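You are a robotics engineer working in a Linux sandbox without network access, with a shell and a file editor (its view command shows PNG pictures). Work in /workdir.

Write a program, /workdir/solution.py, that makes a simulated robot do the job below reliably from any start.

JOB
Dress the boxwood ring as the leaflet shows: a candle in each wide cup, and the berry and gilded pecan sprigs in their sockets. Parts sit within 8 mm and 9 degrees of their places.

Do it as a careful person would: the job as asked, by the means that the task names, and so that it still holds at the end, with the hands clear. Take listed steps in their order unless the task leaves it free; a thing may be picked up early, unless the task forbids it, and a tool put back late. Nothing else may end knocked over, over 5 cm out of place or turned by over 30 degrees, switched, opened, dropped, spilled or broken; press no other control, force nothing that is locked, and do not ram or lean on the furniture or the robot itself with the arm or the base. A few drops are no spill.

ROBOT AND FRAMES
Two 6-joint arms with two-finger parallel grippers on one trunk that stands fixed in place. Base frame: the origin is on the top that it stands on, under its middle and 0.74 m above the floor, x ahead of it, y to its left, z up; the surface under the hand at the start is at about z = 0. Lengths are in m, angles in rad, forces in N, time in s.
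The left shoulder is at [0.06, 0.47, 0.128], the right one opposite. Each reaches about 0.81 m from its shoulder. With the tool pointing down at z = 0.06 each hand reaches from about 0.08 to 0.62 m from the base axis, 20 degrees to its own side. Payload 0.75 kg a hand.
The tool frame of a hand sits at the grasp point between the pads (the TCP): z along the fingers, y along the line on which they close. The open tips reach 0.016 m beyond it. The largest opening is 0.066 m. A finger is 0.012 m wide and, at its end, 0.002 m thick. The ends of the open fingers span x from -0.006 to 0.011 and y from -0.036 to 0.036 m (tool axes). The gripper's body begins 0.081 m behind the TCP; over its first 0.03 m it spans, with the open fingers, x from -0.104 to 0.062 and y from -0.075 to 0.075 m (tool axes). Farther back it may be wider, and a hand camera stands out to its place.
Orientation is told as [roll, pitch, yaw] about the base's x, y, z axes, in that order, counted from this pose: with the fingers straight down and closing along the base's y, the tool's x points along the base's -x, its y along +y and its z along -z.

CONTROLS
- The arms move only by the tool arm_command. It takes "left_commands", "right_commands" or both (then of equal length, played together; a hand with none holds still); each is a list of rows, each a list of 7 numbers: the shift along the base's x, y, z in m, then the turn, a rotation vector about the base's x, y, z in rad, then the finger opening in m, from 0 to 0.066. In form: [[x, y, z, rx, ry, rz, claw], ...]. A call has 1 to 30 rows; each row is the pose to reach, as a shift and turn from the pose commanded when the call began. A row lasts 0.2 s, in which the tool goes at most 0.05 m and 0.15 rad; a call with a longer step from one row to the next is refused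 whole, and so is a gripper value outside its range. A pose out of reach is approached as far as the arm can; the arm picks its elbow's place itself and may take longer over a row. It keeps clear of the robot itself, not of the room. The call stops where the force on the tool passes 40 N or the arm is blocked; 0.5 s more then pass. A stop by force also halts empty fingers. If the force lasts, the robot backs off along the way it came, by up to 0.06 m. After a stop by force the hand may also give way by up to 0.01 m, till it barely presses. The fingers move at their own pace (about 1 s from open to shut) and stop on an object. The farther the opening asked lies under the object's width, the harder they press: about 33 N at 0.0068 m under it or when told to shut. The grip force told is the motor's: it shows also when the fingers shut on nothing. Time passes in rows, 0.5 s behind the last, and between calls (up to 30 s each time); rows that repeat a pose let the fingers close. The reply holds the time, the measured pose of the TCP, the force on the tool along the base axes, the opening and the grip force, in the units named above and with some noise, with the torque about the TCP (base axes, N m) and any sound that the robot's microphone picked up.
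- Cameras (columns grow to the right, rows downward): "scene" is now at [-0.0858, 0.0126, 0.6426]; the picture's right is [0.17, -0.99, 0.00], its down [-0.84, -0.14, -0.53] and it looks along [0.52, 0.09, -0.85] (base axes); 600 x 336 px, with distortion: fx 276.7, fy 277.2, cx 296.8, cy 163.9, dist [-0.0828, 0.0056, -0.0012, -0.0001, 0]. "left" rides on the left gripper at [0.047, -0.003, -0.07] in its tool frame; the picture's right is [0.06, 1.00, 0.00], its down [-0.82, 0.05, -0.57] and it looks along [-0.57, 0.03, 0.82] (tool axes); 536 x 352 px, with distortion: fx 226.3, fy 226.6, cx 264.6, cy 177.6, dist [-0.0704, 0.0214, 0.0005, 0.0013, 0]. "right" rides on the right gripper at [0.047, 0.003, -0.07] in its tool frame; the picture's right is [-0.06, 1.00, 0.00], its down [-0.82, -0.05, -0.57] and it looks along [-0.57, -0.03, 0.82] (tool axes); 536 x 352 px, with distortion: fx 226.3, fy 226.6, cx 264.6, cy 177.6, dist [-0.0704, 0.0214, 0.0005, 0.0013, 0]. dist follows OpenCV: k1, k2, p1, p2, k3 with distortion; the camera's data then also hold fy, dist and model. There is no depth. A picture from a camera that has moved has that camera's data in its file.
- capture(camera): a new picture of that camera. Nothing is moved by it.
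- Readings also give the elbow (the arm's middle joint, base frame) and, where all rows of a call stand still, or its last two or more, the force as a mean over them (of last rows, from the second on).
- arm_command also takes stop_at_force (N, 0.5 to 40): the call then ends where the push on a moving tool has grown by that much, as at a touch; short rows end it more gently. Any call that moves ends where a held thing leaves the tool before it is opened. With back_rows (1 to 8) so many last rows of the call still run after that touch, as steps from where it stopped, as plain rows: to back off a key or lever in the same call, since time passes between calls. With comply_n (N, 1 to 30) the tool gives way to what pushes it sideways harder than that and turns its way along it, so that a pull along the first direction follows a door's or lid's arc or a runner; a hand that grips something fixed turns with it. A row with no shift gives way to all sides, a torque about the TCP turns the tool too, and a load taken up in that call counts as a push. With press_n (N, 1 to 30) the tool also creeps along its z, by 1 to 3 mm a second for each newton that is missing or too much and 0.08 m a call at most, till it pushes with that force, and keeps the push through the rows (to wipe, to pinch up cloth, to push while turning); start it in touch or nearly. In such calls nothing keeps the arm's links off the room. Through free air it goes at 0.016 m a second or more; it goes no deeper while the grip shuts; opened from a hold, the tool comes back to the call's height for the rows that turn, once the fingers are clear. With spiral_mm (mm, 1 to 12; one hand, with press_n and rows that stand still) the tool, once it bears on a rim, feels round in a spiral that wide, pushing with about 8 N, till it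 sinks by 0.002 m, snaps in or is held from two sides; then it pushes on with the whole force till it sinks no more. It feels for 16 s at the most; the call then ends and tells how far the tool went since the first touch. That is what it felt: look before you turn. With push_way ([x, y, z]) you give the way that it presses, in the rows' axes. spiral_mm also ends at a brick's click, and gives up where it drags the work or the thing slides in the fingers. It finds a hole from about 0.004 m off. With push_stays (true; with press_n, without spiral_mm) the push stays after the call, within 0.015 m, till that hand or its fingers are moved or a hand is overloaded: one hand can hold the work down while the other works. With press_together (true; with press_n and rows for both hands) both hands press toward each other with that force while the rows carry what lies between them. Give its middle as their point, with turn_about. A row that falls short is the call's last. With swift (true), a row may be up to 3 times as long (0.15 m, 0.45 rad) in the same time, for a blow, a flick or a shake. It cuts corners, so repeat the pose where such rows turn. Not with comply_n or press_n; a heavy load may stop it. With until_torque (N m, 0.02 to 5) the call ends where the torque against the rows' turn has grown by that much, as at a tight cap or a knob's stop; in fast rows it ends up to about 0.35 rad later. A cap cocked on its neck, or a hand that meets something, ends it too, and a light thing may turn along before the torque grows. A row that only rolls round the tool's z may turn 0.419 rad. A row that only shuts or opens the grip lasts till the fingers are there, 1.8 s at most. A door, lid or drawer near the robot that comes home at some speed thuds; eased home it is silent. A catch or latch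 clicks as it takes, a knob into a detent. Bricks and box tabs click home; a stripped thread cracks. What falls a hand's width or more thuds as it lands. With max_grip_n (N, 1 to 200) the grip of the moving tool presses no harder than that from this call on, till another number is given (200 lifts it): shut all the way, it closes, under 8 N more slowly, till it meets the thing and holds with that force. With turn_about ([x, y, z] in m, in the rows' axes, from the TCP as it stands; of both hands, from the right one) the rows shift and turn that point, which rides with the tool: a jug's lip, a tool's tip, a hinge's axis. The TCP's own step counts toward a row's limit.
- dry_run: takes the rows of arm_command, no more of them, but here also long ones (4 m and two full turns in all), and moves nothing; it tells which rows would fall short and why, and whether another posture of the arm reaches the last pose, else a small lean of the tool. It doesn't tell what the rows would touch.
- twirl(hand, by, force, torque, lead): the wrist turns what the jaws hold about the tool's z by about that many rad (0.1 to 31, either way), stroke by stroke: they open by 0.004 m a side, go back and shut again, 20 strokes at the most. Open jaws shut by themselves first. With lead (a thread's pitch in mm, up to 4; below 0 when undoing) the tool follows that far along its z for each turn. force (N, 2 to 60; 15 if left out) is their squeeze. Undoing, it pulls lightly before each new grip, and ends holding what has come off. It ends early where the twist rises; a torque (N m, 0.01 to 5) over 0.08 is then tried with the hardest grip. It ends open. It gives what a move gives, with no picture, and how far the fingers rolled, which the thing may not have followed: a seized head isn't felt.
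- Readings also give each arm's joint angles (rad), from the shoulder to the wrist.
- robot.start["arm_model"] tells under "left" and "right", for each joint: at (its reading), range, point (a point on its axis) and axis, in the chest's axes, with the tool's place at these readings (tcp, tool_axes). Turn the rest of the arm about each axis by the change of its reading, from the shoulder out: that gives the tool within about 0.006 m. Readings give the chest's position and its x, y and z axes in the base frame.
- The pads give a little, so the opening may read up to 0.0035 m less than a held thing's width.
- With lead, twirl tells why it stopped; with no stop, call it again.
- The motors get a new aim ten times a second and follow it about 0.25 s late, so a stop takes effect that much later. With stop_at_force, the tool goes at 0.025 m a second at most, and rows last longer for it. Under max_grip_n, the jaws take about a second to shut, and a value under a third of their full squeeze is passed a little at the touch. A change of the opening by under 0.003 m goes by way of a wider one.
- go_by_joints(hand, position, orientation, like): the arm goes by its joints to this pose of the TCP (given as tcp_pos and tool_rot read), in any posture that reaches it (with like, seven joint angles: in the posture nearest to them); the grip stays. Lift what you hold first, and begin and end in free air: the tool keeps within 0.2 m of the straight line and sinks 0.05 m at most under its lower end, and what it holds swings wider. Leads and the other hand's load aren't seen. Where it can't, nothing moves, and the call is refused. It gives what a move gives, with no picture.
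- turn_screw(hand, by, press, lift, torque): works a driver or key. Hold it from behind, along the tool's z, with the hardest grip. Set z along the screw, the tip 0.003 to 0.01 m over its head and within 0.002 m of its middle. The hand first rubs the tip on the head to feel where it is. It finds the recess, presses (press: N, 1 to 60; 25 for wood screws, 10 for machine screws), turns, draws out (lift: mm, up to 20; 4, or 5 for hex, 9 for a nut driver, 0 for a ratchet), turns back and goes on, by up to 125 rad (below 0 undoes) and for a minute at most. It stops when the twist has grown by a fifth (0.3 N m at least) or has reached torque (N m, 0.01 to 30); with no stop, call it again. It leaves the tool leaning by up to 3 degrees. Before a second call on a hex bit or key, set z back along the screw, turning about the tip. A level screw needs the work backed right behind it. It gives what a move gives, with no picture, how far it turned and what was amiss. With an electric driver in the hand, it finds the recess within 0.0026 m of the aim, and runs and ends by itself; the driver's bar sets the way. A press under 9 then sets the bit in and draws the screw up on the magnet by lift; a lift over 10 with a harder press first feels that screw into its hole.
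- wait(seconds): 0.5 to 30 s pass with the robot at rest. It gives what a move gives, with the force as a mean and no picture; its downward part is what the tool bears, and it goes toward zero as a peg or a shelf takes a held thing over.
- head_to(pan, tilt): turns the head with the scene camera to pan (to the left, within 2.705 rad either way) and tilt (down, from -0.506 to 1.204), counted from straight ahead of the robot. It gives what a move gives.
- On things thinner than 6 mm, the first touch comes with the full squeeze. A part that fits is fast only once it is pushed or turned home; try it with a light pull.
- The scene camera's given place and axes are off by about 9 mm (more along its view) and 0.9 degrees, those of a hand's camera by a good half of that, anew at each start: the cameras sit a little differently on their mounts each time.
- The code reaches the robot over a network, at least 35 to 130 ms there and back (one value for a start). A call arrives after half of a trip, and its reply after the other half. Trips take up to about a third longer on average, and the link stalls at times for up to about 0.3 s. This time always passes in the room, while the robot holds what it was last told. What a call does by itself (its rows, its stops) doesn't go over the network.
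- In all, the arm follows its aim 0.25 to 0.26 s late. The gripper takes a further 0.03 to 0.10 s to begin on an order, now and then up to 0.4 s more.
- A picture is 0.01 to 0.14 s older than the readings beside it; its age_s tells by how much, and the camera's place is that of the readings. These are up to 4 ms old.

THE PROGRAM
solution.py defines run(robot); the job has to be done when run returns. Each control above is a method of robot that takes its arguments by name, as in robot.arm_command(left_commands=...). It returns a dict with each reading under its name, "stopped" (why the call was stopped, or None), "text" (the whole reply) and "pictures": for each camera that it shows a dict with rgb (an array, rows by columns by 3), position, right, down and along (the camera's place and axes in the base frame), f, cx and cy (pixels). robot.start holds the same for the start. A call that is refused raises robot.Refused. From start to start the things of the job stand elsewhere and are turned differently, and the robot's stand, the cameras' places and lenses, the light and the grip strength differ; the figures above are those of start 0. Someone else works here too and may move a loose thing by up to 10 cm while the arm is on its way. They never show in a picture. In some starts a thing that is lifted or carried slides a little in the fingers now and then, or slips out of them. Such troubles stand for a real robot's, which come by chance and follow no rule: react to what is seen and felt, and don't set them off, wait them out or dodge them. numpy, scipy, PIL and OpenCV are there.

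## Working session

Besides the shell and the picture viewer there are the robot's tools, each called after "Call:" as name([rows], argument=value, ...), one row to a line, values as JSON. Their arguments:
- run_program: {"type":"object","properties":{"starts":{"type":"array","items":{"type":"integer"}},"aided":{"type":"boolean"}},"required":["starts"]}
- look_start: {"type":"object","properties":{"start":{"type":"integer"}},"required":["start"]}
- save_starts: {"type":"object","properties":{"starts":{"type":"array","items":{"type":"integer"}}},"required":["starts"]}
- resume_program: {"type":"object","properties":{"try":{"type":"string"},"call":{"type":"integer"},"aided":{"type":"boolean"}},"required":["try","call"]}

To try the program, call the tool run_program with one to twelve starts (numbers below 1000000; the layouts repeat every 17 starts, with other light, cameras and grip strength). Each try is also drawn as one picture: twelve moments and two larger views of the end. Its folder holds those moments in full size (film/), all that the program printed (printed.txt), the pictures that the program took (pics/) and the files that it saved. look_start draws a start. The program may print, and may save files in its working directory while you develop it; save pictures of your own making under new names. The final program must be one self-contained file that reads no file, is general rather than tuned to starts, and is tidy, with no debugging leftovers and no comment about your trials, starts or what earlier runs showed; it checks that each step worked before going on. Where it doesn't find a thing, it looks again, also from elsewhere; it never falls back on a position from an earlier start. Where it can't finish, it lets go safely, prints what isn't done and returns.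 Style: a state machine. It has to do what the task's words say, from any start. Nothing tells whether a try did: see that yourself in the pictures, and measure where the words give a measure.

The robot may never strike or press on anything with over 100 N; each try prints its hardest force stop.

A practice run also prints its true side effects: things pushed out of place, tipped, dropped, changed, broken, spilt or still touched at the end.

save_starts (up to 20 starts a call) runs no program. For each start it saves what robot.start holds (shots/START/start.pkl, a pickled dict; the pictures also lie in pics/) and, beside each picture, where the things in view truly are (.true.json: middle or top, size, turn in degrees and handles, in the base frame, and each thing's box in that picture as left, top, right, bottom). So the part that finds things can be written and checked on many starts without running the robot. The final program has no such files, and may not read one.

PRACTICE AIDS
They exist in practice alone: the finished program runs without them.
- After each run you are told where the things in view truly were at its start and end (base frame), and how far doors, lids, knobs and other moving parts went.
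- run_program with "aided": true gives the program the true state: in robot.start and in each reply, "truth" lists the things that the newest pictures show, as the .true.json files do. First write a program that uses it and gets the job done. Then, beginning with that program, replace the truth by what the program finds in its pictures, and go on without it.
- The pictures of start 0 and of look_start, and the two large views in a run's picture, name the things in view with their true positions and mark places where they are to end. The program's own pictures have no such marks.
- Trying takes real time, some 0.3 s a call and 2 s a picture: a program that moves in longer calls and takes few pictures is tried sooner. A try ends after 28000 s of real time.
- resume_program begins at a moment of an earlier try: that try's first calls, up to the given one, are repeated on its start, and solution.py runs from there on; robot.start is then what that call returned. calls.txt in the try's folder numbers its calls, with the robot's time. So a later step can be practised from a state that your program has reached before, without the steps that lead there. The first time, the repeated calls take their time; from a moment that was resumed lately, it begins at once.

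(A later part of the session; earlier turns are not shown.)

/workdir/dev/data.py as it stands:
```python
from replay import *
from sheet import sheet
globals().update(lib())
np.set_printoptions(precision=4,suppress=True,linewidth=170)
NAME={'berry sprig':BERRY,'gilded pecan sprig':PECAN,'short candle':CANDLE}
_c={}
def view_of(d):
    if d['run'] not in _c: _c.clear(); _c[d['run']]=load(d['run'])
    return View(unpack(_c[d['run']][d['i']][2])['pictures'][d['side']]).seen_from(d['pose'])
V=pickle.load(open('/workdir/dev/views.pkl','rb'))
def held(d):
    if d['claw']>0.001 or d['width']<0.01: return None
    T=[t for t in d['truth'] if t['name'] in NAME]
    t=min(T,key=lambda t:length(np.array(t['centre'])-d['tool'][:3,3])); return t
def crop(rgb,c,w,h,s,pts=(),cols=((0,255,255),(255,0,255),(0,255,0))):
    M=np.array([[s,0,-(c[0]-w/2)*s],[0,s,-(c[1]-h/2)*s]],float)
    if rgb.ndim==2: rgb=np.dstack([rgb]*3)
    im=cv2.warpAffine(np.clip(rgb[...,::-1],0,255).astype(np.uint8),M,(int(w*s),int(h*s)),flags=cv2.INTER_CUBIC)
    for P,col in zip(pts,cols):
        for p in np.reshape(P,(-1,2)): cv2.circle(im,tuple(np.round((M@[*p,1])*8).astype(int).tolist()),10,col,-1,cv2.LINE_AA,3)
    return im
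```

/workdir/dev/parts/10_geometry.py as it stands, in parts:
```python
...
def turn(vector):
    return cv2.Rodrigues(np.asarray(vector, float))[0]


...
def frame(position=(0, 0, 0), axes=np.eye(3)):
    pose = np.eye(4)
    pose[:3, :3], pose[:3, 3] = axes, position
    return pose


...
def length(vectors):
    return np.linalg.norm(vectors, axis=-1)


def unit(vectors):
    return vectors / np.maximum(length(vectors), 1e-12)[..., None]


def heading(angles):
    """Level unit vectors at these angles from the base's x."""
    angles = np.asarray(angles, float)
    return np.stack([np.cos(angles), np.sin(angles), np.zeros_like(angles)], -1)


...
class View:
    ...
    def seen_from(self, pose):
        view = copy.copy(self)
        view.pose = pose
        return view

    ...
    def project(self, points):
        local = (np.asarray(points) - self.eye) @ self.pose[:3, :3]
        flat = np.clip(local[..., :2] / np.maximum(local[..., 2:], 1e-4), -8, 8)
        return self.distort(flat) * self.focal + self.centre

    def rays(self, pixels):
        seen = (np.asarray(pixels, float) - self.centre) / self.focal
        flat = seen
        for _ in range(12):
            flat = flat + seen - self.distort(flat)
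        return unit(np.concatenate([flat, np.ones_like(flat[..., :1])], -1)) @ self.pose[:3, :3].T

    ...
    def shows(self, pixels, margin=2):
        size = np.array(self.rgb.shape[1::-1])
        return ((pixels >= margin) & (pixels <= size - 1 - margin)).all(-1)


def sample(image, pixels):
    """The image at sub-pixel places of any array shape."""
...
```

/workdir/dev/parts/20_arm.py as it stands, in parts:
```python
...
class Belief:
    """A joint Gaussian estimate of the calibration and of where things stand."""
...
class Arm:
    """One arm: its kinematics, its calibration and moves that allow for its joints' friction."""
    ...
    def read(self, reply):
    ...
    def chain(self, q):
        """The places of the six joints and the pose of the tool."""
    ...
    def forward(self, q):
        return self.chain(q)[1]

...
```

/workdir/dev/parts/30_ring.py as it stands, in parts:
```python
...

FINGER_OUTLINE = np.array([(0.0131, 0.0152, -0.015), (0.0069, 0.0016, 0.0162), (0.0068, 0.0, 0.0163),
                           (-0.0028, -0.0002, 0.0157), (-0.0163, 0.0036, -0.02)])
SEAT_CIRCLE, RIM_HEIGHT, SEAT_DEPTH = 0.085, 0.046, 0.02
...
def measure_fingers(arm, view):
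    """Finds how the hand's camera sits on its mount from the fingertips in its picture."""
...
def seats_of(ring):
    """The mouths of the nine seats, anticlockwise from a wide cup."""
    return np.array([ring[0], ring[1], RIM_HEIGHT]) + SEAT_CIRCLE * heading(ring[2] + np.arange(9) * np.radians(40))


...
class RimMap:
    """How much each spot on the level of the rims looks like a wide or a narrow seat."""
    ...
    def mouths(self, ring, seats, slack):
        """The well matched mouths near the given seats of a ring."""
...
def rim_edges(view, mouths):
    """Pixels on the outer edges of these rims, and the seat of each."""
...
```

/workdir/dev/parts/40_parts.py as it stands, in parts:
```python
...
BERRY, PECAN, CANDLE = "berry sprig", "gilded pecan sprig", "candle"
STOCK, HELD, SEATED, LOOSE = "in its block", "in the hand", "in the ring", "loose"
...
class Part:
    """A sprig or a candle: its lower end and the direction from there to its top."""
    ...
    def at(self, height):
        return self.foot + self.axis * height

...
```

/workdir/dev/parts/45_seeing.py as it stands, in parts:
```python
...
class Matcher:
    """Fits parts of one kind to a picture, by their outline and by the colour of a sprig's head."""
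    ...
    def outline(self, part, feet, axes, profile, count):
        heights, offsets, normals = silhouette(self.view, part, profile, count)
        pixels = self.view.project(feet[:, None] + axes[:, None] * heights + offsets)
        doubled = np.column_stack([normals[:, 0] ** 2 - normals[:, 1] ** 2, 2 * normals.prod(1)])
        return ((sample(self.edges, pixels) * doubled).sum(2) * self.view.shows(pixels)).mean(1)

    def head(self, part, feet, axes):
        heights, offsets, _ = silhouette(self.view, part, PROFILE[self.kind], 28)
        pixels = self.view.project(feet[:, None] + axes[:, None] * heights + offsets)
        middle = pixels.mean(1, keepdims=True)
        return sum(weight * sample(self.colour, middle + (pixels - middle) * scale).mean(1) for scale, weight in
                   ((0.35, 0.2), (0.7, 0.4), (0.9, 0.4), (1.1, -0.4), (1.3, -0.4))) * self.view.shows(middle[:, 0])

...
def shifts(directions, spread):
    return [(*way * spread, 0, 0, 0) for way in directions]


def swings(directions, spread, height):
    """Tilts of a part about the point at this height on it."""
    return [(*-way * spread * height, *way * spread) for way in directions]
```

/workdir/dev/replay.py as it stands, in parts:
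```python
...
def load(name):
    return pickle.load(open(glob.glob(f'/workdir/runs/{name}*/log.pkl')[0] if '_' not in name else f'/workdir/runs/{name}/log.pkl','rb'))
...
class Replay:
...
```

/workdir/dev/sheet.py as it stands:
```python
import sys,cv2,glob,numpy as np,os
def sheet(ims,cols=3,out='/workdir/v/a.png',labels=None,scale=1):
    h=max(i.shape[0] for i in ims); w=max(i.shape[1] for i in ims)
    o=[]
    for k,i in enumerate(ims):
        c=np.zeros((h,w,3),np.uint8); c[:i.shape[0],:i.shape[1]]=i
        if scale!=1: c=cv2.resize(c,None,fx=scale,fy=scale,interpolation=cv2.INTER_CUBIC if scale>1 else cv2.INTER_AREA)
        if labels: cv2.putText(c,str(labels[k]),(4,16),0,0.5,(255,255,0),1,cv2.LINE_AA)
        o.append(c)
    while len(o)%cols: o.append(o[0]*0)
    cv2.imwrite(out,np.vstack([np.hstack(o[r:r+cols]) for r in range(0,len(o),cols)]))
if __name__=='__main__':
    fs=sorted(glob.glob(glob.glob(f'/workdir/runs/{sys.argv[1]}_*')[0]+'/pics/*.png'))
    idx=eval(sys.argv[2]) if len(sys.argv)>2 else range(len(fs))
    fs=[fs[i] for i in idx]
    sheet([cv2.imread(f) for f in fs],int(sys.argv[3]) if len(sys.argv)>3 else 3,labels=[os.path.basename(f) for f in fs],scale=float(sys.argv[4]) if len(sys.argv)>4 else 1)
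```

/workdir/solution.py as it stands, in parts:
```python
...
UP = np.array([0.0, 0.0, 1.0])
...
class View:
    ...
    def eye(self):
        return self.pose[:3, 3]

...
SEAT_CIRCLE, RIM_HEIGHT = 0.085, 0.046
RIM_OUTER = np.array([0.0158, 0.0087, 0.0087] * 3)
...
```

View /workdir/v/a.png

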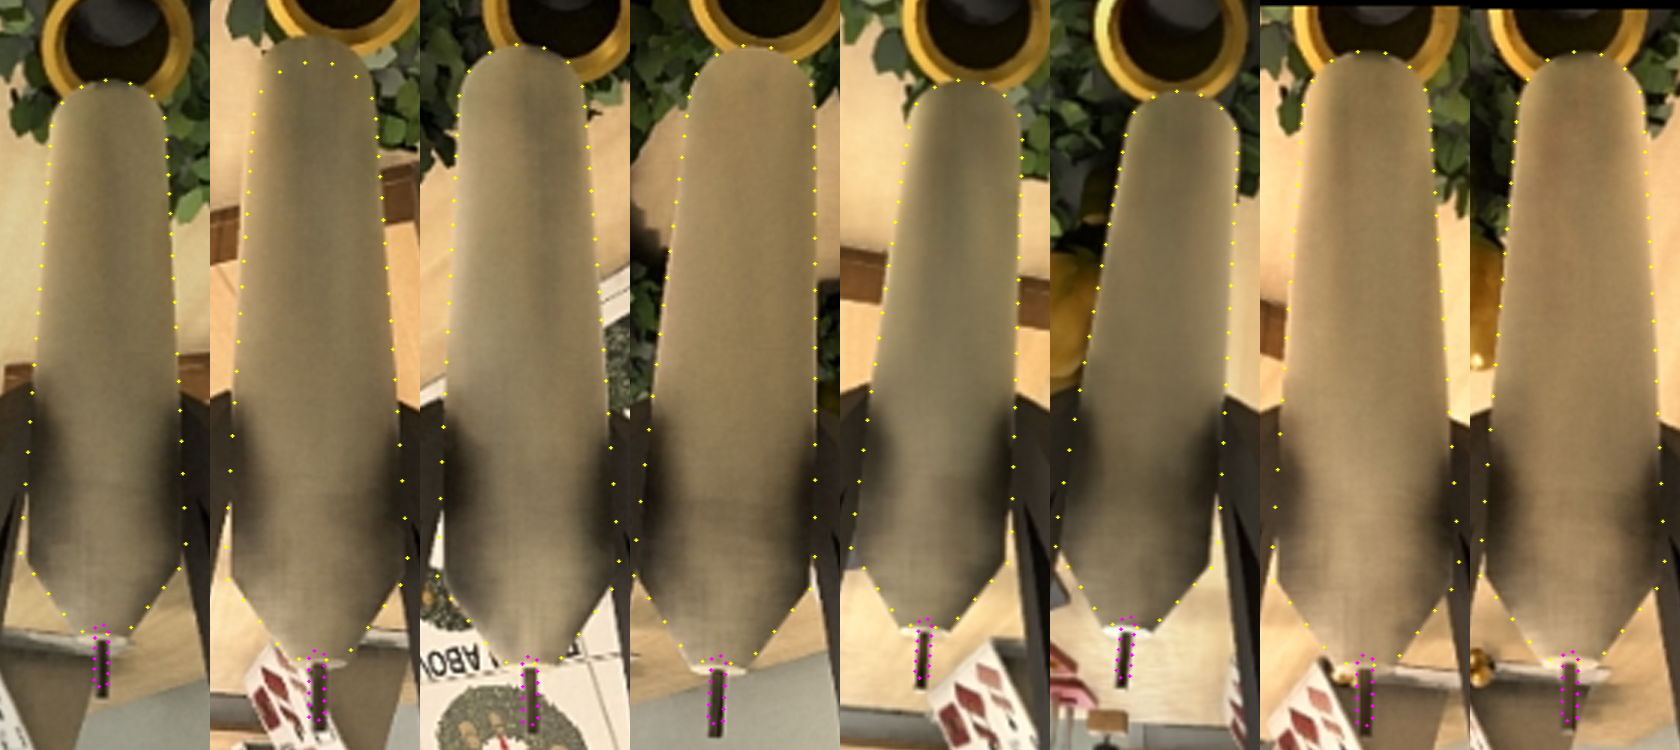

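View /workdir/v/b.png

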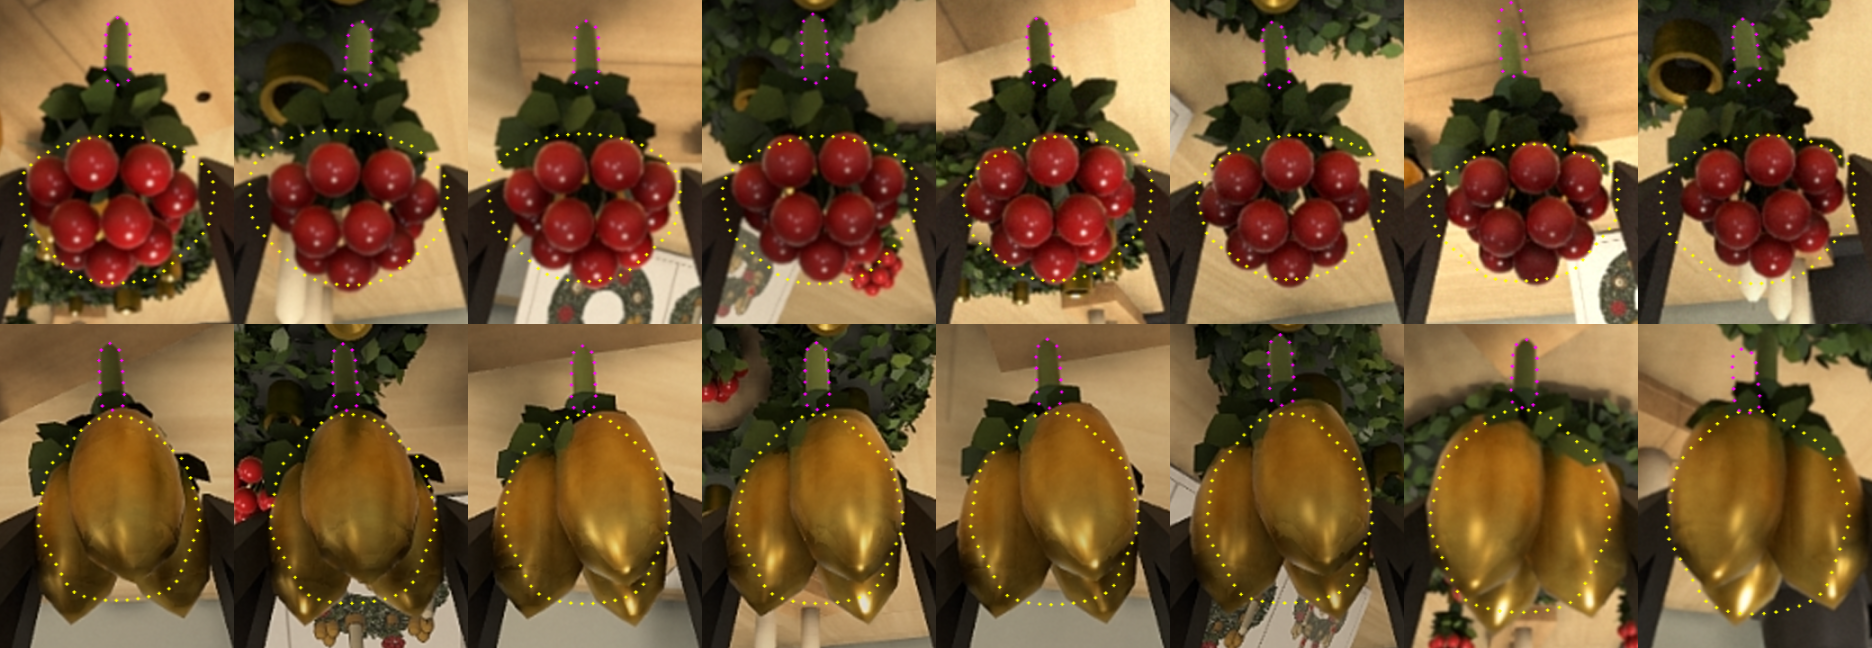

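```bash
cd /workdir/dev; cat > ba0.py <<'E'
from data import *
O=[]; ims=[]
for d in V:
    v=view_of(d); T={t['name']:t for t in d['truth']}; o=dict(run=d['run'],i=d['i'],side=d['side'],q=d['q'],held=bool(held(d)),holes=[],rim=None)
    L=_c[d['run']]; prev=[r for n,kw,r in L[:d['i']] if 'time_s' in r]
    o['force']=prev[-1][d['side']+'_ft_force']; o['z']=d['tool'][2,3]
    loc=v.seen_from(frame()); grey=v.rgb.mean(2); vis=v.rgb[...,::-1].astype(np.uint8).copy()
    for name,grid,rad in(('sprig block',[(a*0.074,b*0.037) for a in(-1,0,1) for b in(-1,1)],0.0042),('candle block',[(a*0.068,0) for a in(-1,0,1)],0.012)):
        if name not in T or (name[0]=='s')!=(d['side']=='right'): continue
        t=T[name]; P=np.array([*t['centre'][:2],0.026])+np.c_[grid,np.zeros(len(grid))]@turn(UP*np.radians(t['yaw'])).T
        for j,p in enumerate(P):
            if any(x['name'] in NAME and length(np.array(x['centre'])-p-UP*0.025)<0.015 for x in d['truth']): continue
            if (p-v.eye)@v.pose[:3,2]<0.03 or not v.shows(v.project(p),12) or length(p-v.eye)>0.3: continue
            x,y=np.mgrid[-0.025:0.025:0.00025,-0.025:0.025:0.00025]; G=p+np.stack([x,y,0*x],-1); px=v.project(G); top=sample(grey,px)
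            lab,n=ndimage.label((top<0.55*np.percentile(top,60))|~v.shows(px))
            for l in range(1,n+1):
                m=ndimage.binary_fill_holes(lab==l); c=G[m].mean(0); r=np.sqrt(m.sum()/np.pi)*0.00025; rmax=length(G[m]-c).max()
                if abs(r/rad-1)<0.2 and rmax<1.15*r:
                    o['holes'].append((loc.rays(v.project(c)),p,r,c-p,name,j)); cv2.circle(vis,tuple(v.project(c).astype(int).tolist()),9,(0,255,0))
    if 'boxwood ring' in T:
        t=T['boxwood ring']; ring=np.array([*t['centre'][:2],np.radians(t['yaw']+90)]); S=seats_of(ring)
        free=[s for s in range(9) if not any(x['name'] in NAME and length(np.array(x['centre'])-S[s]-UP*0.02)<0.022 for x in d['truth']) and unit(v.eye-S[s])[2]>0.55]
        m=RimMap(v,ring,0.01); mo=m.mouths(ring,free,0.008); px,own=rim_edges(v,mo)
        if len(px): o['rim']=(loc.rays(px),own,ring)
    O.append(o)
pickle.dump(O,open('ba.pkl','wb'))
for run in sorted({o['run'] for o in O}):
  for side in('right','left'):
    H=[h for o in O if o['run']==run and o['side']==side for h in o['holes']]
    if H: print(run,side,len(H),np.mean([h[2] for h in H]).round(4),np.mean([h[3] for h in H],0),np.std([h[3] for h in H],0),sum(o['rim'] is not None for o in O if o['run']==run and o['side']==side))
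E
python3 ba0.py
cat > ba1.py <<'E'
from data import *
from scipy.optimize import least_squares
O=pickle.load(open('ba.pkl','rb'))
def levers(A,q):
    pl,pose=A.chain(q); out=heading(q[0]*A.sign)
    ms=[(0.8,(pl[1]+pl[2])/2,1),(0.33,(pl[2]+pl[3])/2,2),(0.41,(pl[3]+pl[4])/2,3),(0.12,(pl[4]+pl[5])/2,4),(0.6,pl[5]-0.01*pose[:3,2],5)]
    R=np.eye(3); tq=[]
    for j in range(6):
        ax=R@A.axes[j]; R=R@turn(A.axes[j]*q[j]); tq.append(sum(m*9.81*np.cross(p-pl[j],-UP)@ax for m,p,k in ms if k>=j))
    return np.array(tq)
def solve(run,side,sag,use=lambda o:True,fing=True):
    R=Replay(run); B=Belief(); A=Arm(R,side,B); d=[d for d in V if d['run']==run and d['side']==side][0]
    A.width=d['width']; measure_fingers(A,view_of(d)); sl=B.slots[A.slots[2]]; m0=B.mean[sl].copy(); Lm=np.linalg.cholesky(B.cov[np.ix_(sl,sl)])
    if not fing: Lm=np.diag([.004]*3+[.007]*3)
    obs=[o for o in O if o['run']==run and o['side']==side and (o['holes'] or o['rim']) and not(o['held'] and o['z']<0.105)]
    for o in obs: o['tq']=levers(A,o['q'])
    sz=np.radians([1.3,1,1.2,2.5,2.5,2.5]); ss=np.array([0,0.003,0.005,0.02,0.02,0])*sag
    def cam(x,o):
        e=m0+Lm@x[6:12]; return A.forward(o['q']+x[:6]*sz+x[12:18]*ss*o['tq'])@frame(A.mount[:3,3]+e[:3],turn(e[3:])@A.mount[:3,:3])
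    def res(x,obs,split=False):
        a=[];b=[]
        for o in obs:
            C=cam(x,o)
            def hit(r,z): w=r@C[:3,:3].T; t=(z-C[2,3])/w[...,2]; return C[:3,3]+w*t[...,None],t
            for h in o['holes']: a.append((hit(h[0],0.026)[0]-h[1])[:2]/0.001)
            if o['rim']:
                r,own,ring=o['rim']; p,t=hit(r,RIM_HEIGHT); b.append((length(p-seats_of(ring+x[18:21]*[4e-4,4e-4,0.006])[own])-RIM_OUTER[own])/0.001/3)
        if split: return np.concatenate(a or [[0]]),np.concatenate(b or [[0]])*3
        return np.concatenate(a+b+[x])
    x=least_squares(res,np.zeros(21),args=([use(o) for o in obs if use(o)],),loss='soft_l1',f_scale=2).x; a,b=res(x,obs,True)
    rms=lambda e:np.median(np.abs(e))*1.48
    print(run,side[0],f'holes {rms(a):.2f} rim {rms(b):.2f}','z',np.degrees(x[:6]*sz).round(1),'m',((Lm@x[6:12])*1e3).round(1),'sag',(x[12:18]*ss*1e3).round(1)[1:5])
    return lambda q:cam(x,dict(q=q,tq=levers(A,q)))
if __name__=='__main__':
  for sag,fing in((0,1),(1,1),(1,0)):
    print(sag,fing)
    for run in sorted({o['run'] for o in O}): solve(run,'right',sag,lambda o:o,fing)
E
python3 ba1.py
```

```text
Traceback (most recent call last):
  File "/workdir/dev/ba0.py", line 5, in <module>
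    L=_c[d['run']]; prev=[r for n,kw,r in L[:d['i']] if 'time_s' in r]
      ^^
NameError: name '_c' is not defined
Traceback (most recent call last):
  File "/workdir/dev/ba1.py", line 3, in <module>
    O=pickle.load(open('ba.pkl','rb'))
                  ~~~~^^^^^^^^^^^^^^^
FileNotFoundError: [Errno 2] No such file or directory: 'ba.pkl'
```

```bash
cd /workdir/dev; sed -i '1a from data import _c' ba0.py; python3 ba0.py; time python3 ba1.py
```

```text
010_start9 right 2 0.0035 [ 0.0011  0.0005 -0.    ] [0.0001 0.0006 0.    ] 19
011_start0 right 25 0.0035 [-0.0062 -0.0037 -0.    ] [0.001  0.0007 0.    ] 22
011_start1 right 5 0.0035 [-0.0006 -0.0019 -0.    ] [0.0005 0.0005 0.    ] 18
011_start1 left 9 0.0105 [-0.0035  0.0071  0.    ] [0.0009 0.0024 0.    ] 2
011_start10 right 9 0.0035 [-0.0008 -0.0011 -0.    ] [0.0009 0.0026 0.    ] 17
011_start10 left 3 0.0109 [-0.0019 -0.0005  0.    ] [0.0024 0.0025 0.    ] 11
011_start2 right 5 0.0034 [ 0.0021 -0.0037 -0.    ] [0.0017 0.0024 0.    ] 17
011_start2 left 11 0.0107 [-0.001   0.0024  0.    ] [0.0005 0.0008 0.    ] 13
011_start3 right 4 0.0034 [-0.0008 -0.0009 -0.    ] [0.0006 0.001  0.    ] 21
011_start3 left 12 0.0108 [0.0021 0.0011 0.    ] [0.0007 0.0008 0.    ] 10
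011_start5 right 9 0.0035 [-0.0024 -0.0001 -0.    ] [0.0008 0.001  0.    ] 20
0 1
010_start9 r holes 0.61 rim 0.48 z [ 0.3 -0.5  0.8  0.2 -1.4 -0.9] m [-0.2 -0.8 -0.2 -6.9  3.5 -4.4] sag [-0.  0. -0. -0.]
011_start0 r holes 2.18 rim 0.99 z [-2.1  0.7 -0.7  2.8  3.3 -0.4] m [ 0.2 -0.2  0.1 -2.  -2.9 -0.7] sag [ 0. -0.  0. -0.]
011_start1 r holes 0.47 rim 0.67 z [ 0.   0.1  0.5 -0.3 -0.6  2. ] m [ 0.1  0.1 -0.   0.9 -1.5  0.6] sag [ 0. -0. -0.  0.]
011_start10 r holes 0.72 rim 0.74 z [-0.7 -0.6  0.4  2.3 -0.2  1. ] m [-0.  -0.2 -0.2 -1.2  1.1 -0.9] sag [-0.  0. -0. -0.]
011_start2 r holes 3.04 rim 0.80 z [ 1.5 -0.4  0.8 -0.9 -3.5 -1.8] m [ -0.1  -1.3  -0.5 -12.2   3.3  -6.5] sag [ 0. -0. -0. -0.]
011_start3 r holes 0.76 rim 0.55 z [-0.6 -0.2  0.6  2.  -0.8 -0.1] m [ 0.1  0.3 -0.1  2.6 -0.4  1.4] sag [ 0. -0.  0.  0.]
011_start5 r holes 1.02 rim 0.58 z [-1.6 -0.5  0.4  3.4  0.4  2.7] m [ 0.   0.2 -0.1  1.6 -0.   0.8] sag [ 0.  0. -0. -0.]
1 1
010_start9 r holes 0.40 rim 0.44 z [ 0.3 -0.5  1.7  0.2 -1.2 -1. ] m [-0.2 -0.7 -0.2 -6.5  3.1 -4.1] sag [ 0.2 -5.7  7.5 10.2]
011_start0 r holes 1.79 rim 0.93 z [-2.   1.2 -1.2  2.7  3.4 -0.3] m [-0.1 -0.1 -0.3 -0.9  2.4 -0.3] sag [ -0.6  -0.1 -22.7  12.1]
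011_start1 r holes 0.39 rim 0.59 z [ 0.  -0.3  0.6 -0.2 -0.5  2. ] m [ 0.1  0.2  0.1  1.5 -1.9  1. ] sag [ 0.6 -0.1  9.   9.5]
011_start10 r holes 0.70 rim 0.65 z [-0.8 -1.4  0.4  2.4 -0.2  1.1] m [ 0.  -0.3 -0.  -2.2 -0.  -1.4] sag [ 1.4  1.2 15.8  5.8]
011_start2 r holes 3.33 rim 0.67 z [ 1.3 -1.5  0.8 -0.4 -3.3 -2.4] m [ 0.4 -0.5  0.2 -4.3 -6.  -2.2] sag [ 1.9  2.3 68.4 -0.7]
011_start3 r holes 0.43 rim 0.47 z [-0.7 -0.6  0.9  2.  -0.6 -0.2] m [ 0.2  0.3  0.1  2.8 -2.8  1.5] sag [ 1.  -0.9 18.6  7.6]
011_start5 r holes 1.05 rim 0.47 z [-1.6 -0.8  0.4  3.4  0.4  2.7] m [ 0.1  0.2  0.1  1.9 -1.2  1.1] sag [ 0.6  0.7 11.   4.7]
1 0
010_start9 r holes 0.87 rim 0.31 z [ 0.2 -0.3  0.8  0.2 -0.9 -1.3] m [ 2.7 -0.   0.2 -5.7 -6.  -0.6] sag [ 0.2 -2.7  5.5  5.2]
011_start0 r holes 1.60 rim 0.85 z [-2.1  1.9 -1.3  2.8  3.4 -0.4] m [-0.9  1.  -2.9  2.1  4.  -0.3] sag [ -1.4   0.1 -27.7   2.5]
011_start1 r holes 0.61 rim 0.49 z [-0.  -0.   0.1 -0.2 -0.3  2. ] m [ 2.5  0.8  1.1  2.6 -6.9  0.8] sag [ 0.1  1.  -2.   3.2]
011_start10 r holes 0.60 rim 0.49 z [-0.8 -1.2 -0.1  2.4  0.1  1.1] m [ 3.1 -0.2  1.1 -3.  -7.2  0.5] sag [ 0.9  2.4  1.3 -7.3]
011_start2 r holes 1.88 rim 0.63 z [ 1.  -1.6  0.5 -0.3 -3.4 -2.7] m [ 4.7  2.5  1.8 -0.6 -7.9 -1.4] sag [  1.7   3.   18.  -14.1]
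011_start3 r holes 0.50 rim 0.38 z [-0.7 -0.4  0.3  2.  -0.3 -0.1] m [ 2.8  0.5  0.9  3.1 -8.4 -0.1] sag [0.6 0.  7.2 1.3]
011_start5 r holes 1.20 rim 0.40 z [-1.5 -0.5  0.1  3.3  0.6  2.8] m [ 1.8 -0.7  0.3 -1.5 -5.   1.3] sag [0.2 0.7 0.1 0.8]
real	0m11.249s
user	0m18.869s
sys	0m0.379s
```

```bash
cd /workdir/dev; cat > ba2.py <<'E'
from ba1 import *
def prep(run,side):
    R=Replay(run); B=Belief(); A=Arm(R,side,B); d=[d for d in V if d['run']==run and d['side']==side][0]
    A.width=d['width']; measure_fingers(A,view_of(d)); sl=B.slots[A.slots[2]]; m0=B.mean[sl].copy(); Lm=np.linalg.cholesky(B.cov[np.ix_(sl,sl)])
    obs=[o for o in O if o['run']==run and o['side']==side and (o['holes'] or o['rim']) and not(o['held'] and o['z']<0.105)]
    st=np.zeros(6); last=None; S={}
    for i,(n,kw,r) in enumerate(R.all):
        if 'time_s' in r:
            q=np.delete(r[side+'_joint angles'],2)
            if last is not None: st=np.clip(st+(q-last)/0.005,-1,1)
            last=q
        S[i]=st
    for o in obs: o['tq']=levers(A,o['q']); o['st']=S[o['i']]
    return A,m0,Lm,obs
def solve(P,feat,ss,shift=np.zeros(6),show=False):
    A,m0,Lm,obs=P; sz=np.radians([1.3,1,1.2,2.5,2.5,2.5]); ss=np.array(ss)
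    def cam(x,o):
        e=m0+Lm@x[6:12]+shift; return A.forward(o['q']+x[:6]*sz+x[12:18]*ss*feat(o))@frame(A.mount[:3,3]+e[:3],turn(e[3:])@A.mount[:3,:3])
    def res(x,obs,split=False):
        a=[];b=[]
        for o in obs:
            C=cam(x,o)
            def hit(r,z): w=r@C[:3,:3].T; t=(z-C[2,3])/w[...,2]; return C[:3,3]+w*t[...,None],t
            for h in o['holes']: a.append((hit(h[0],0.026)[0]-h[1])[:2]/0.001)
            if o['rim']:
                r,own,ring=o['rim']; p,t=hit(r,RIM_HEIGHT); b.append((length(p-seats_of(ring+x[18:21]*[4e-4,4e-4,0.006])[own])-RIM_OUTER[own])/0.001/3)
        if split: return np.concatenate(a or [[0]]),np.concatenate(b or [[0]])*3
        return np.concatenate(a+b+[x])
    s=least_squares(res,np.zeros(21),args=(obs,),loss='soft_l1',f_scale=2); x=s.x; a,b=res(x,obs,True)
    rms=lambda e:np.median(np.abs(e))*1.48
    print(obs[0]['run'][9:],f'c{s.cost:.0f} holes {rms(a):.2f} rim {rms(b):.2f}','m',((Lm@x[6:12])*1e3).round(0)[3:],'f',(x[12:18]*ss*1e3).round(1))
    if show:
        for o in obs:
            a,b=res(x,[o],True); print(o['i'],o['q'].round(2),o['tq'][3:].round(2),a.round(1),rms(b).round(2))
if __name__=='__main__':
  PP=[prep(run,'right') for run in sorted({o['run'] for o in O})]
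  sh=np.array([0.0022,0,0.0005,0,0,0])
  for nm,f,ss,s in(('shift only',lambda o:0,[0]*6,sh),('tanh',lambda o:np.tanh(o['tq']/0.03),[0,0.003,0.003,0.01,0.01,0],0*sh),('tanh+shift',lambda o:np.tanh(o['tq']/0.03),[0,0.003,0.003,0.01,0.01,0],sh),('dir+shift',lambda o:o['st'],[0.005]*6,sh)):
    print(nm)
    for P in PP: solve(P,f,ss,s)
  solve(PP[4],lambda o:0,[0]*6,sh,True)
E
python3 ba2.py
```

```text
shift only
9 c32 holes 0.88 rim 0.36 m [-8. -4. -5.] f [ 0.  0.  0. -0.  0.  0.]
0 c189 holes 2.43 rim 0.97 m [ -3. -10.  -1.] f [-0.  0. -0.  0. -0.  0.]
1 c33 holes 0.83 rim 0.54 m [ 0. -8.  0.] f [-0. -0. -0. -0. -0. -0.]
10 c40 holes 0.78 rim 0.58 m [-2. -5. -1.] f [ 0.  0. -0.  0.  0. -0.]
2 c78 holes 2.99 rim 0.72 m [-11.   0.  -6.] f [ 0.  0.  0.  0. -0.  0.]
3 c33 holes 0.50 rim 0.43 m [ 2. -7.  1.] f [-0.  0. -0.  0.  0.  0.]
5 c34 holes 1.02 rim 0.40 m [ 1. -7.  0.] f [ 0. -0. -0. -0. -0.  0.]
tanh
9 c38 holes 0.75 rim 0.44 m [-7.  3. -5.] f [-0.  -0.3  0.3  0.  -1.9  0. ]
0 c159 holes 2.06 rim 1.04 m [-1.  2. -0.] f [ 0.   0.4 -0.3 -3.  11.6  0. ]
1 c36 holes 0.22 rim 0.60 m [ 4. -4.  2.] f [0.  0.  0.1 2.1 7.  0. ]
10 c50 holes 0.76 rim 0.73 m [ 1. -4.  0.] f [ 0.  -0.3  0.1  3.2  2.6 -0. ]
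2 c82 holes 2.78 rim 0.77 m [-5. -7. -3.] f [-0.  -0.2  0.1 10.1  8.   0. ]
3 c41 holes 0.50 rim 0.52 m [ 4. -5.  2.] f [-0.  -0.1  0.2  3.4  3.3  0. ]
5 c36 holes 0.96 rim 0.57 m [ 3. -3.  1.] f [-0.  -0.2  0.1  1.7  3.5 -0. ]
tanh+shift
9 c30 holes 0.99 rim 0.32 m [-8. -4. -5.] f [-0.  -0.2  0.2 -0.4 -1.1 -0. ]
0 c178 holes 2.39 rim 1.04 m [-2. -2. -1.] f [-0.   0.4 -0.4 -4.5  9.1  0. ]
1 c30 holes 0.46 rim 0.48 m [ 1. -6.  0.] f [ 0.   0.   0.1 -1.2  2.7 -0. ]
10 c40 holes 0.74 rim 0.57 m [-2. -7. -1.] f [-0.  -0.3  0.   0.7 -0.  -0. ]
2 c68 holes 3.05 rim 0.69 m [-5. -8. -3.] f [-0.  -0.2  0.   7.6  4.7  0. ]
3 c33 holes 0.40 rim 0.43 m [ 2. -8.  1.] f [-0.  -0.1  0.1  0.7  0.5  0. ]
5 c33 holes 1.14 rim 0.38 m [ 1. -5.  0.] f [-0.  -0.2  0.  -1.  -0.   0. ]
dir+shift
9 c30 holes 0.61 rim 0.32 m [-7. -5. -5.] f [ 0.3  0.1 -0.  -0.3  0.3 -0.4]
0 c160 holes 1.88 rim 0.86 m [-3. -8. -1.] f [-0.6 -0.4  1.1  0.2  0.2 -6.3]
1 c24 holes 0.64 rim 0.40 m [-0. -3. -0.] f [-1.1 -0.1  0.8  0.6  0.1  0.7]
10 c34 holes 0.63 rim 0.54 m [-2. -4. -1.] f [-0.4  0.3 -0.3  0.3  1.1 -2.1]
2 c68 holes 3.22 rim 0.62 m [-9.  3. -5.] f [ 0.6  0.8 -0.6  0.7  0.1  1.1]
3 c31 holes 0.37 rim 0.44 m [ 2. -6.  1.] f [0.  0.7 0.3 0.6 0.7 1. ]
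5 c30 holes 0.91 rim 0.39 m [ 0. -5.  0.] f [ 0.3  0.3  0.6  1.3  0.1 -0.1]
2 c78 holes 2.99 rim 0.72 m [-11.   0.  -6.] f [ 0.  0.  0.  0. -0.  0.]
12 [ 1.14  0.03  1.82 -0.11  0.8   0.26] [0.05 0.29 0.  ] [0] 0.74
14 [ 0.86  0.58  0.86  0.3   1.68 -1.27] [-0.18  0.02 -0.  ] [0] 0.5
29 [ 1.15 -0.31  2.35 -0.21  0.67  0.45] [ 0.07  0.25 -0.  ] [ 3.6 -1.3] 0.0
31 [1.03 0.67 0.95 0.01 1.05 0.04] [-0.01  0.28 -0.  ] [0] 1.95
33 [1.03 0.69 0.99 0.01 0.99 0.04] [-0.    0.28  0.  ] [0] 1.6
38 [1.03 0.68 1.04 0.01 0.88 0.04] [-0.01  0.32  0.  ] [0] 1.46
41 [1.02 0.51 1.17 0.01 0.99 0.04] [-0.01  0.29  0.  ] [0] 0.55
55 [1.24 0.4  1.4  0.02 0.87 0.03] [-0.01  0.28 -0.  ] [0] 1.1
58 [1.24 0.42 1.44 0.   0.81 0.04] [-0.    0.28 -0.  ] [0] 1.54
71 [1.24 0.26 1.57 0.   0.86 0.05] [-0.    0.27 -0.  ] [0] 1.13
84 [ 1.48 -0.52  2.5  -0.51  1.38  2.01] [ 0.27 -0.15  0.  ] [ 7.4 -0.5] 0.0
86 [0.99 0.17 1.74 0.01 0.77 0.05] [-0.    0.28 -0.  ] [0] 0.38
91 [ 1.    0.19  1.78 -0.    0.71  0.06] [0.   0.28 0.  ] [0] 0.51
100 [ 0.99  0.03  1.86 -0.    0.8   0.05] [ 0.    0.27 -0.  ] [0] 0.75
112 [ 0.85 -0.25  2.29  0.    0.63  0.05] [-0.    0.28  0.  ] [2.7 0.6] 0.0
124 [ 0.75 -0.49  2.48  0.01  0.69  0.04] [-0.01  0.28  0.  ] [3.4 0.3] 0.0
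126 [1.22 0.21 1.68 0.01 0.78 0.04] [-0.    0.28 -0.  ] [0] 0.72
128 [1.21 0.24 1.71 0.   0.72 0.04] [-0.    0.28 -0.  ] [0] 1.13
136 [ 1.21  0.08  1.81 -0.    0.79  0.05] [0.   0.28 0.  ] [0] 0.53
147 [ 0.43 -0.76  2.62  0.23  0.84 -0.4 ] [-0.1   0.25  0.  ] [4.1 0.7] 0.0
149 [0.94 0.32 1.53 0.01 0.83 0.04] [-0.    0.28  0.  ] [0] 1.31
152 [0.94 0.34 1.56 0.01 0.77 0.04] [-0.    0.28  0.  ] [0] 1.33
```

```bash
cd /workdir/dev; python3 - <<'E'
s=open('parts/30_ring.py').read()
s=s.replace("""[(0.0131, 0.0152, -0.015), (0.0069, 0.0016, 0.0162), (0.0068, 0.0, 0.0163),
                           (-0.0028, -0.0002, 0.0157), (-0.0163, 0.0036, -0.02)]""","""[(0.0153, 0.0152, -0.0145), (0.0091, 0.0016, 0.0167), (0.009, 0.0, 0.0168),
                           (-0.0006, -0.0002, 0.0162), (-0.0141, 0.0036, -0.0195)]""")
open('parts/30_ring.py','w').write(s)
E
cat > mk2.py <<'E'
from ba1 import *
for run in sorted({o['run'] for o in O}):
  for side in('right','left'):
    n=sum(1 for o in O if o['run']==run and o['side']==side and o['rim'])
    f=solve(run,side,1,lambda o:o) if n>3 else None
    for d in V:
        if d['run']==run and d['side']==side:
            d['good']=f is not None
            if f: d['pose']=f(d['q'])
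pickle.dump(V,open('views.pkl','wb'))
E
python3 mk2.py
cat > t7.py <<'E'
from data import *
from scipy.optimize import minimize
S={k:[] for k in NAME.values()}
for k,d in enumerate(V):
    t=held(d)
    if t and held(V[k-1]) and not held(V[k-2]) and d['run'][:3]=='011' and d['good'] and held(V[k+1]) and d['run'][9:] not in '02':
        e=V[k+1]; kind=NAME[t['name']]; v=view_of(e); h=0.047 if kind==CANDLE else 0.038
        M=Matcher(v,kind); p0=Part(kind,held(e)['centre']-UP*h,HELD); side=unit(np.cross(UP,p0.foot-v.eye))
        if kind!=CANDLE: M.scores=lambda p,f,a,M=M:np.array([M.outline(p,f,a,STEM,40)*2,M.head(p,f,a)*0.3])
        p,s=M.fit(p0,swings(LEVEL,0.05,h)+shifts([side],0.001)); 
        if s[0]>(0.9 if kind!=CANDLE else 0.3): S[kind].append((M,p))
ims=[]
for kind in S:
    acc=[];acc2=[]
    for M,p in S[kind]:
        side=unit(np.cross(p.axis,p.foot-M.view.eye)); h,u=np.mgrid[0.11:-0.015:-0.0002,-0.03:0.03:0.0002]
        px=M.view.project(p.at(h[...,None])+side*u[...,None]); acc.append(sample(M.view.rgb,px))
    print(kind,len(acc)); im=np.clip(np.mean(acc,0)*1.4,0,255)[...,::-1].astype(np.uint8).copy(); im[::50,::5]=255; im[::5,::50]=255; ims.append(im)
    if kind!=CANDLE:
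        def f(x):
            PROFILE[kind][:]=x.reshape(-1,2)/1e3; return -np.mean([M.head(p,p.foot[None],p.axis[None]) for M,p in S[kind]])
        x0=np.ravel(PROFILE[kind])*1e3; r=minimize(lambda x:f(x)+0.0002*np.sum((x-x0)**2),x0,method='Powell',options=dict(xtol=0.05,ftol=1e-3)); print(r.x.round(1),r.fun)
    else:
        def f(x):
            return -np.mean([M.outline(p,p.foot[None],p.axis[None],x.reshape(-1,2)/1e3,120) for M,p in S[kind]])
    if kind!=CANDLE:
        def f(x): return -np.mean([M.outline(p,p.foot[None],p.axis[None],x.reshape(-1,2)/1e3,120) for M,p in S[kind]])
    x0=np.ravel(PROFILE[kind] if kind==CANDLE else STEM)*1e3; r=minimize(lambda x:f(x)+0.0002*np.sum((x-x0)**2),x0,method='Powell',options=dict(xtol=0.05,ftol=1e-3)); print(r.x.round(1),r.fun)
sheet(ims,3,scale=1.4)
E
python3 t7.py
```

```text
010_start9 r holes 0.77 rim 0.32 z [ 0.3 -0.4  0.9  0.2 -1.  -1. ] m [ 0.3 -0.9  0.3 -7.4 -5.  -4.7] sag [ 0.1 -2.7  5.8  5.8]
010_start9 l holes 0.00 rim 0.49 z [ 1.5 -0.   0.7 -1.7 -1.7  1.7] m [ 0.6 -0.5  0.5 -3.9 -8.5 -3.1] sag [ 0.1 -4.4 13.3  9.3]
011_start0 r holes 1.93 rim 0.88 z [-2.   1.3 -1.6  2.7  3.6 -0.3] m [ 0.2 -0.2  0.  -2.  -2.5 -0.9] sag [ -0.8   0.7 -34.7   5.2]
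011_start0 l holes 0.00 rim 0.30 z [ 0.2 -0.1 -0.2 -0.7 -0.2 -2.9] m [-0.   0.9 -0.2  7.1  1.9  4.7] sag [0.  1.2 2.3 7.7]
011_start1 r holes 0.45 rim 0.51 z [ 0.   0.1  0.  -0.3 -0.3  2.1] m [ 0.4 -0.   0.3 -0.5 -6.2 -0.2] sag [ 0.   0.7 -5.5  2.8]
011_start10 r holes 0.71 rim 0.52 z [-0.8 -1.2  0.   2.4  0.   1.2] m [ 0.4 -0.3  0.2 -2.4 -5.4 -1.5] sag [ 1.   2.2  1.5 -6.2]
011_start10 l holes 0.41 rim 0.35 z [ 0.4  0.  -0.3 -1.2  0.4  1.3] m [ 0.3  0.7  0.2  5.6 -4.2  3.4] sag [-0.3 -1.1 -3.5 -5.8]
011_start2 r holes 3.32 rim 0.59 z [ 1.3 -1.4  0.7 -0.4 -3.1 -2.5] m [ 0.3 -0.4  0.2 -3.7 -5.  -1.9] sag [  1.7   1.6  41.7 -12.8]
011_start2 l holes 0.25 rim 0.28 z [-0.1 -0.4  0.1  0.3 -0.  -4.2] m [ 0.3  0.2  0.2  1.6 -3.8  1.1] sag [  0.4  -0.2 -11.2  -4.2]
011_start3 r holes 0.34 rim 0.40 z [-0.6 -0.4  0.4  2.  -0.4 -0.1] m [ 0.5  0.2  0.4  1.7 -7.7  0.7] sag [ 0.6 -0.3  4.5  1.6]
011_start3 l holes 0.65 rim 0.38 z [ 1.1  0.2 -0.1 -1.4 -0.8 -1.9] m [ 0.3  0.8  0.1  6.5 -4.5  4.2] sag [-0.6 -1.3  5.6  4.6]
011_start5 r holes 1.05 rim 0.39 z [-1.6 -0.6  0.   3.3  0.6  2.8] m [ 0.4  0.1  0.3  0.8 -6.3  0.4] sag [ 0.2  0.9 -4.7 -1.5]
berry sprig 7
[51.9 14.6 60.5 17.4 59.7 17.7 70.5  9.2] -0.7459773722865906
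[ 0.   1.3  3.7  3.2 14.5  3.2] -0.6640939613855097
gilded pecan sprig 7
[35.8  9.6 49.4 17.4 61.9 19.4 73.2 13.1] -0.7314283620977025
[-0.   1.2  3.8  3.2 22.3  3.3] -0.5825448790290725
candle 4
[-0.2  8.5  3.2 10.6 83.8 10.3 93.4  3.8] -0.6673578354629373
```

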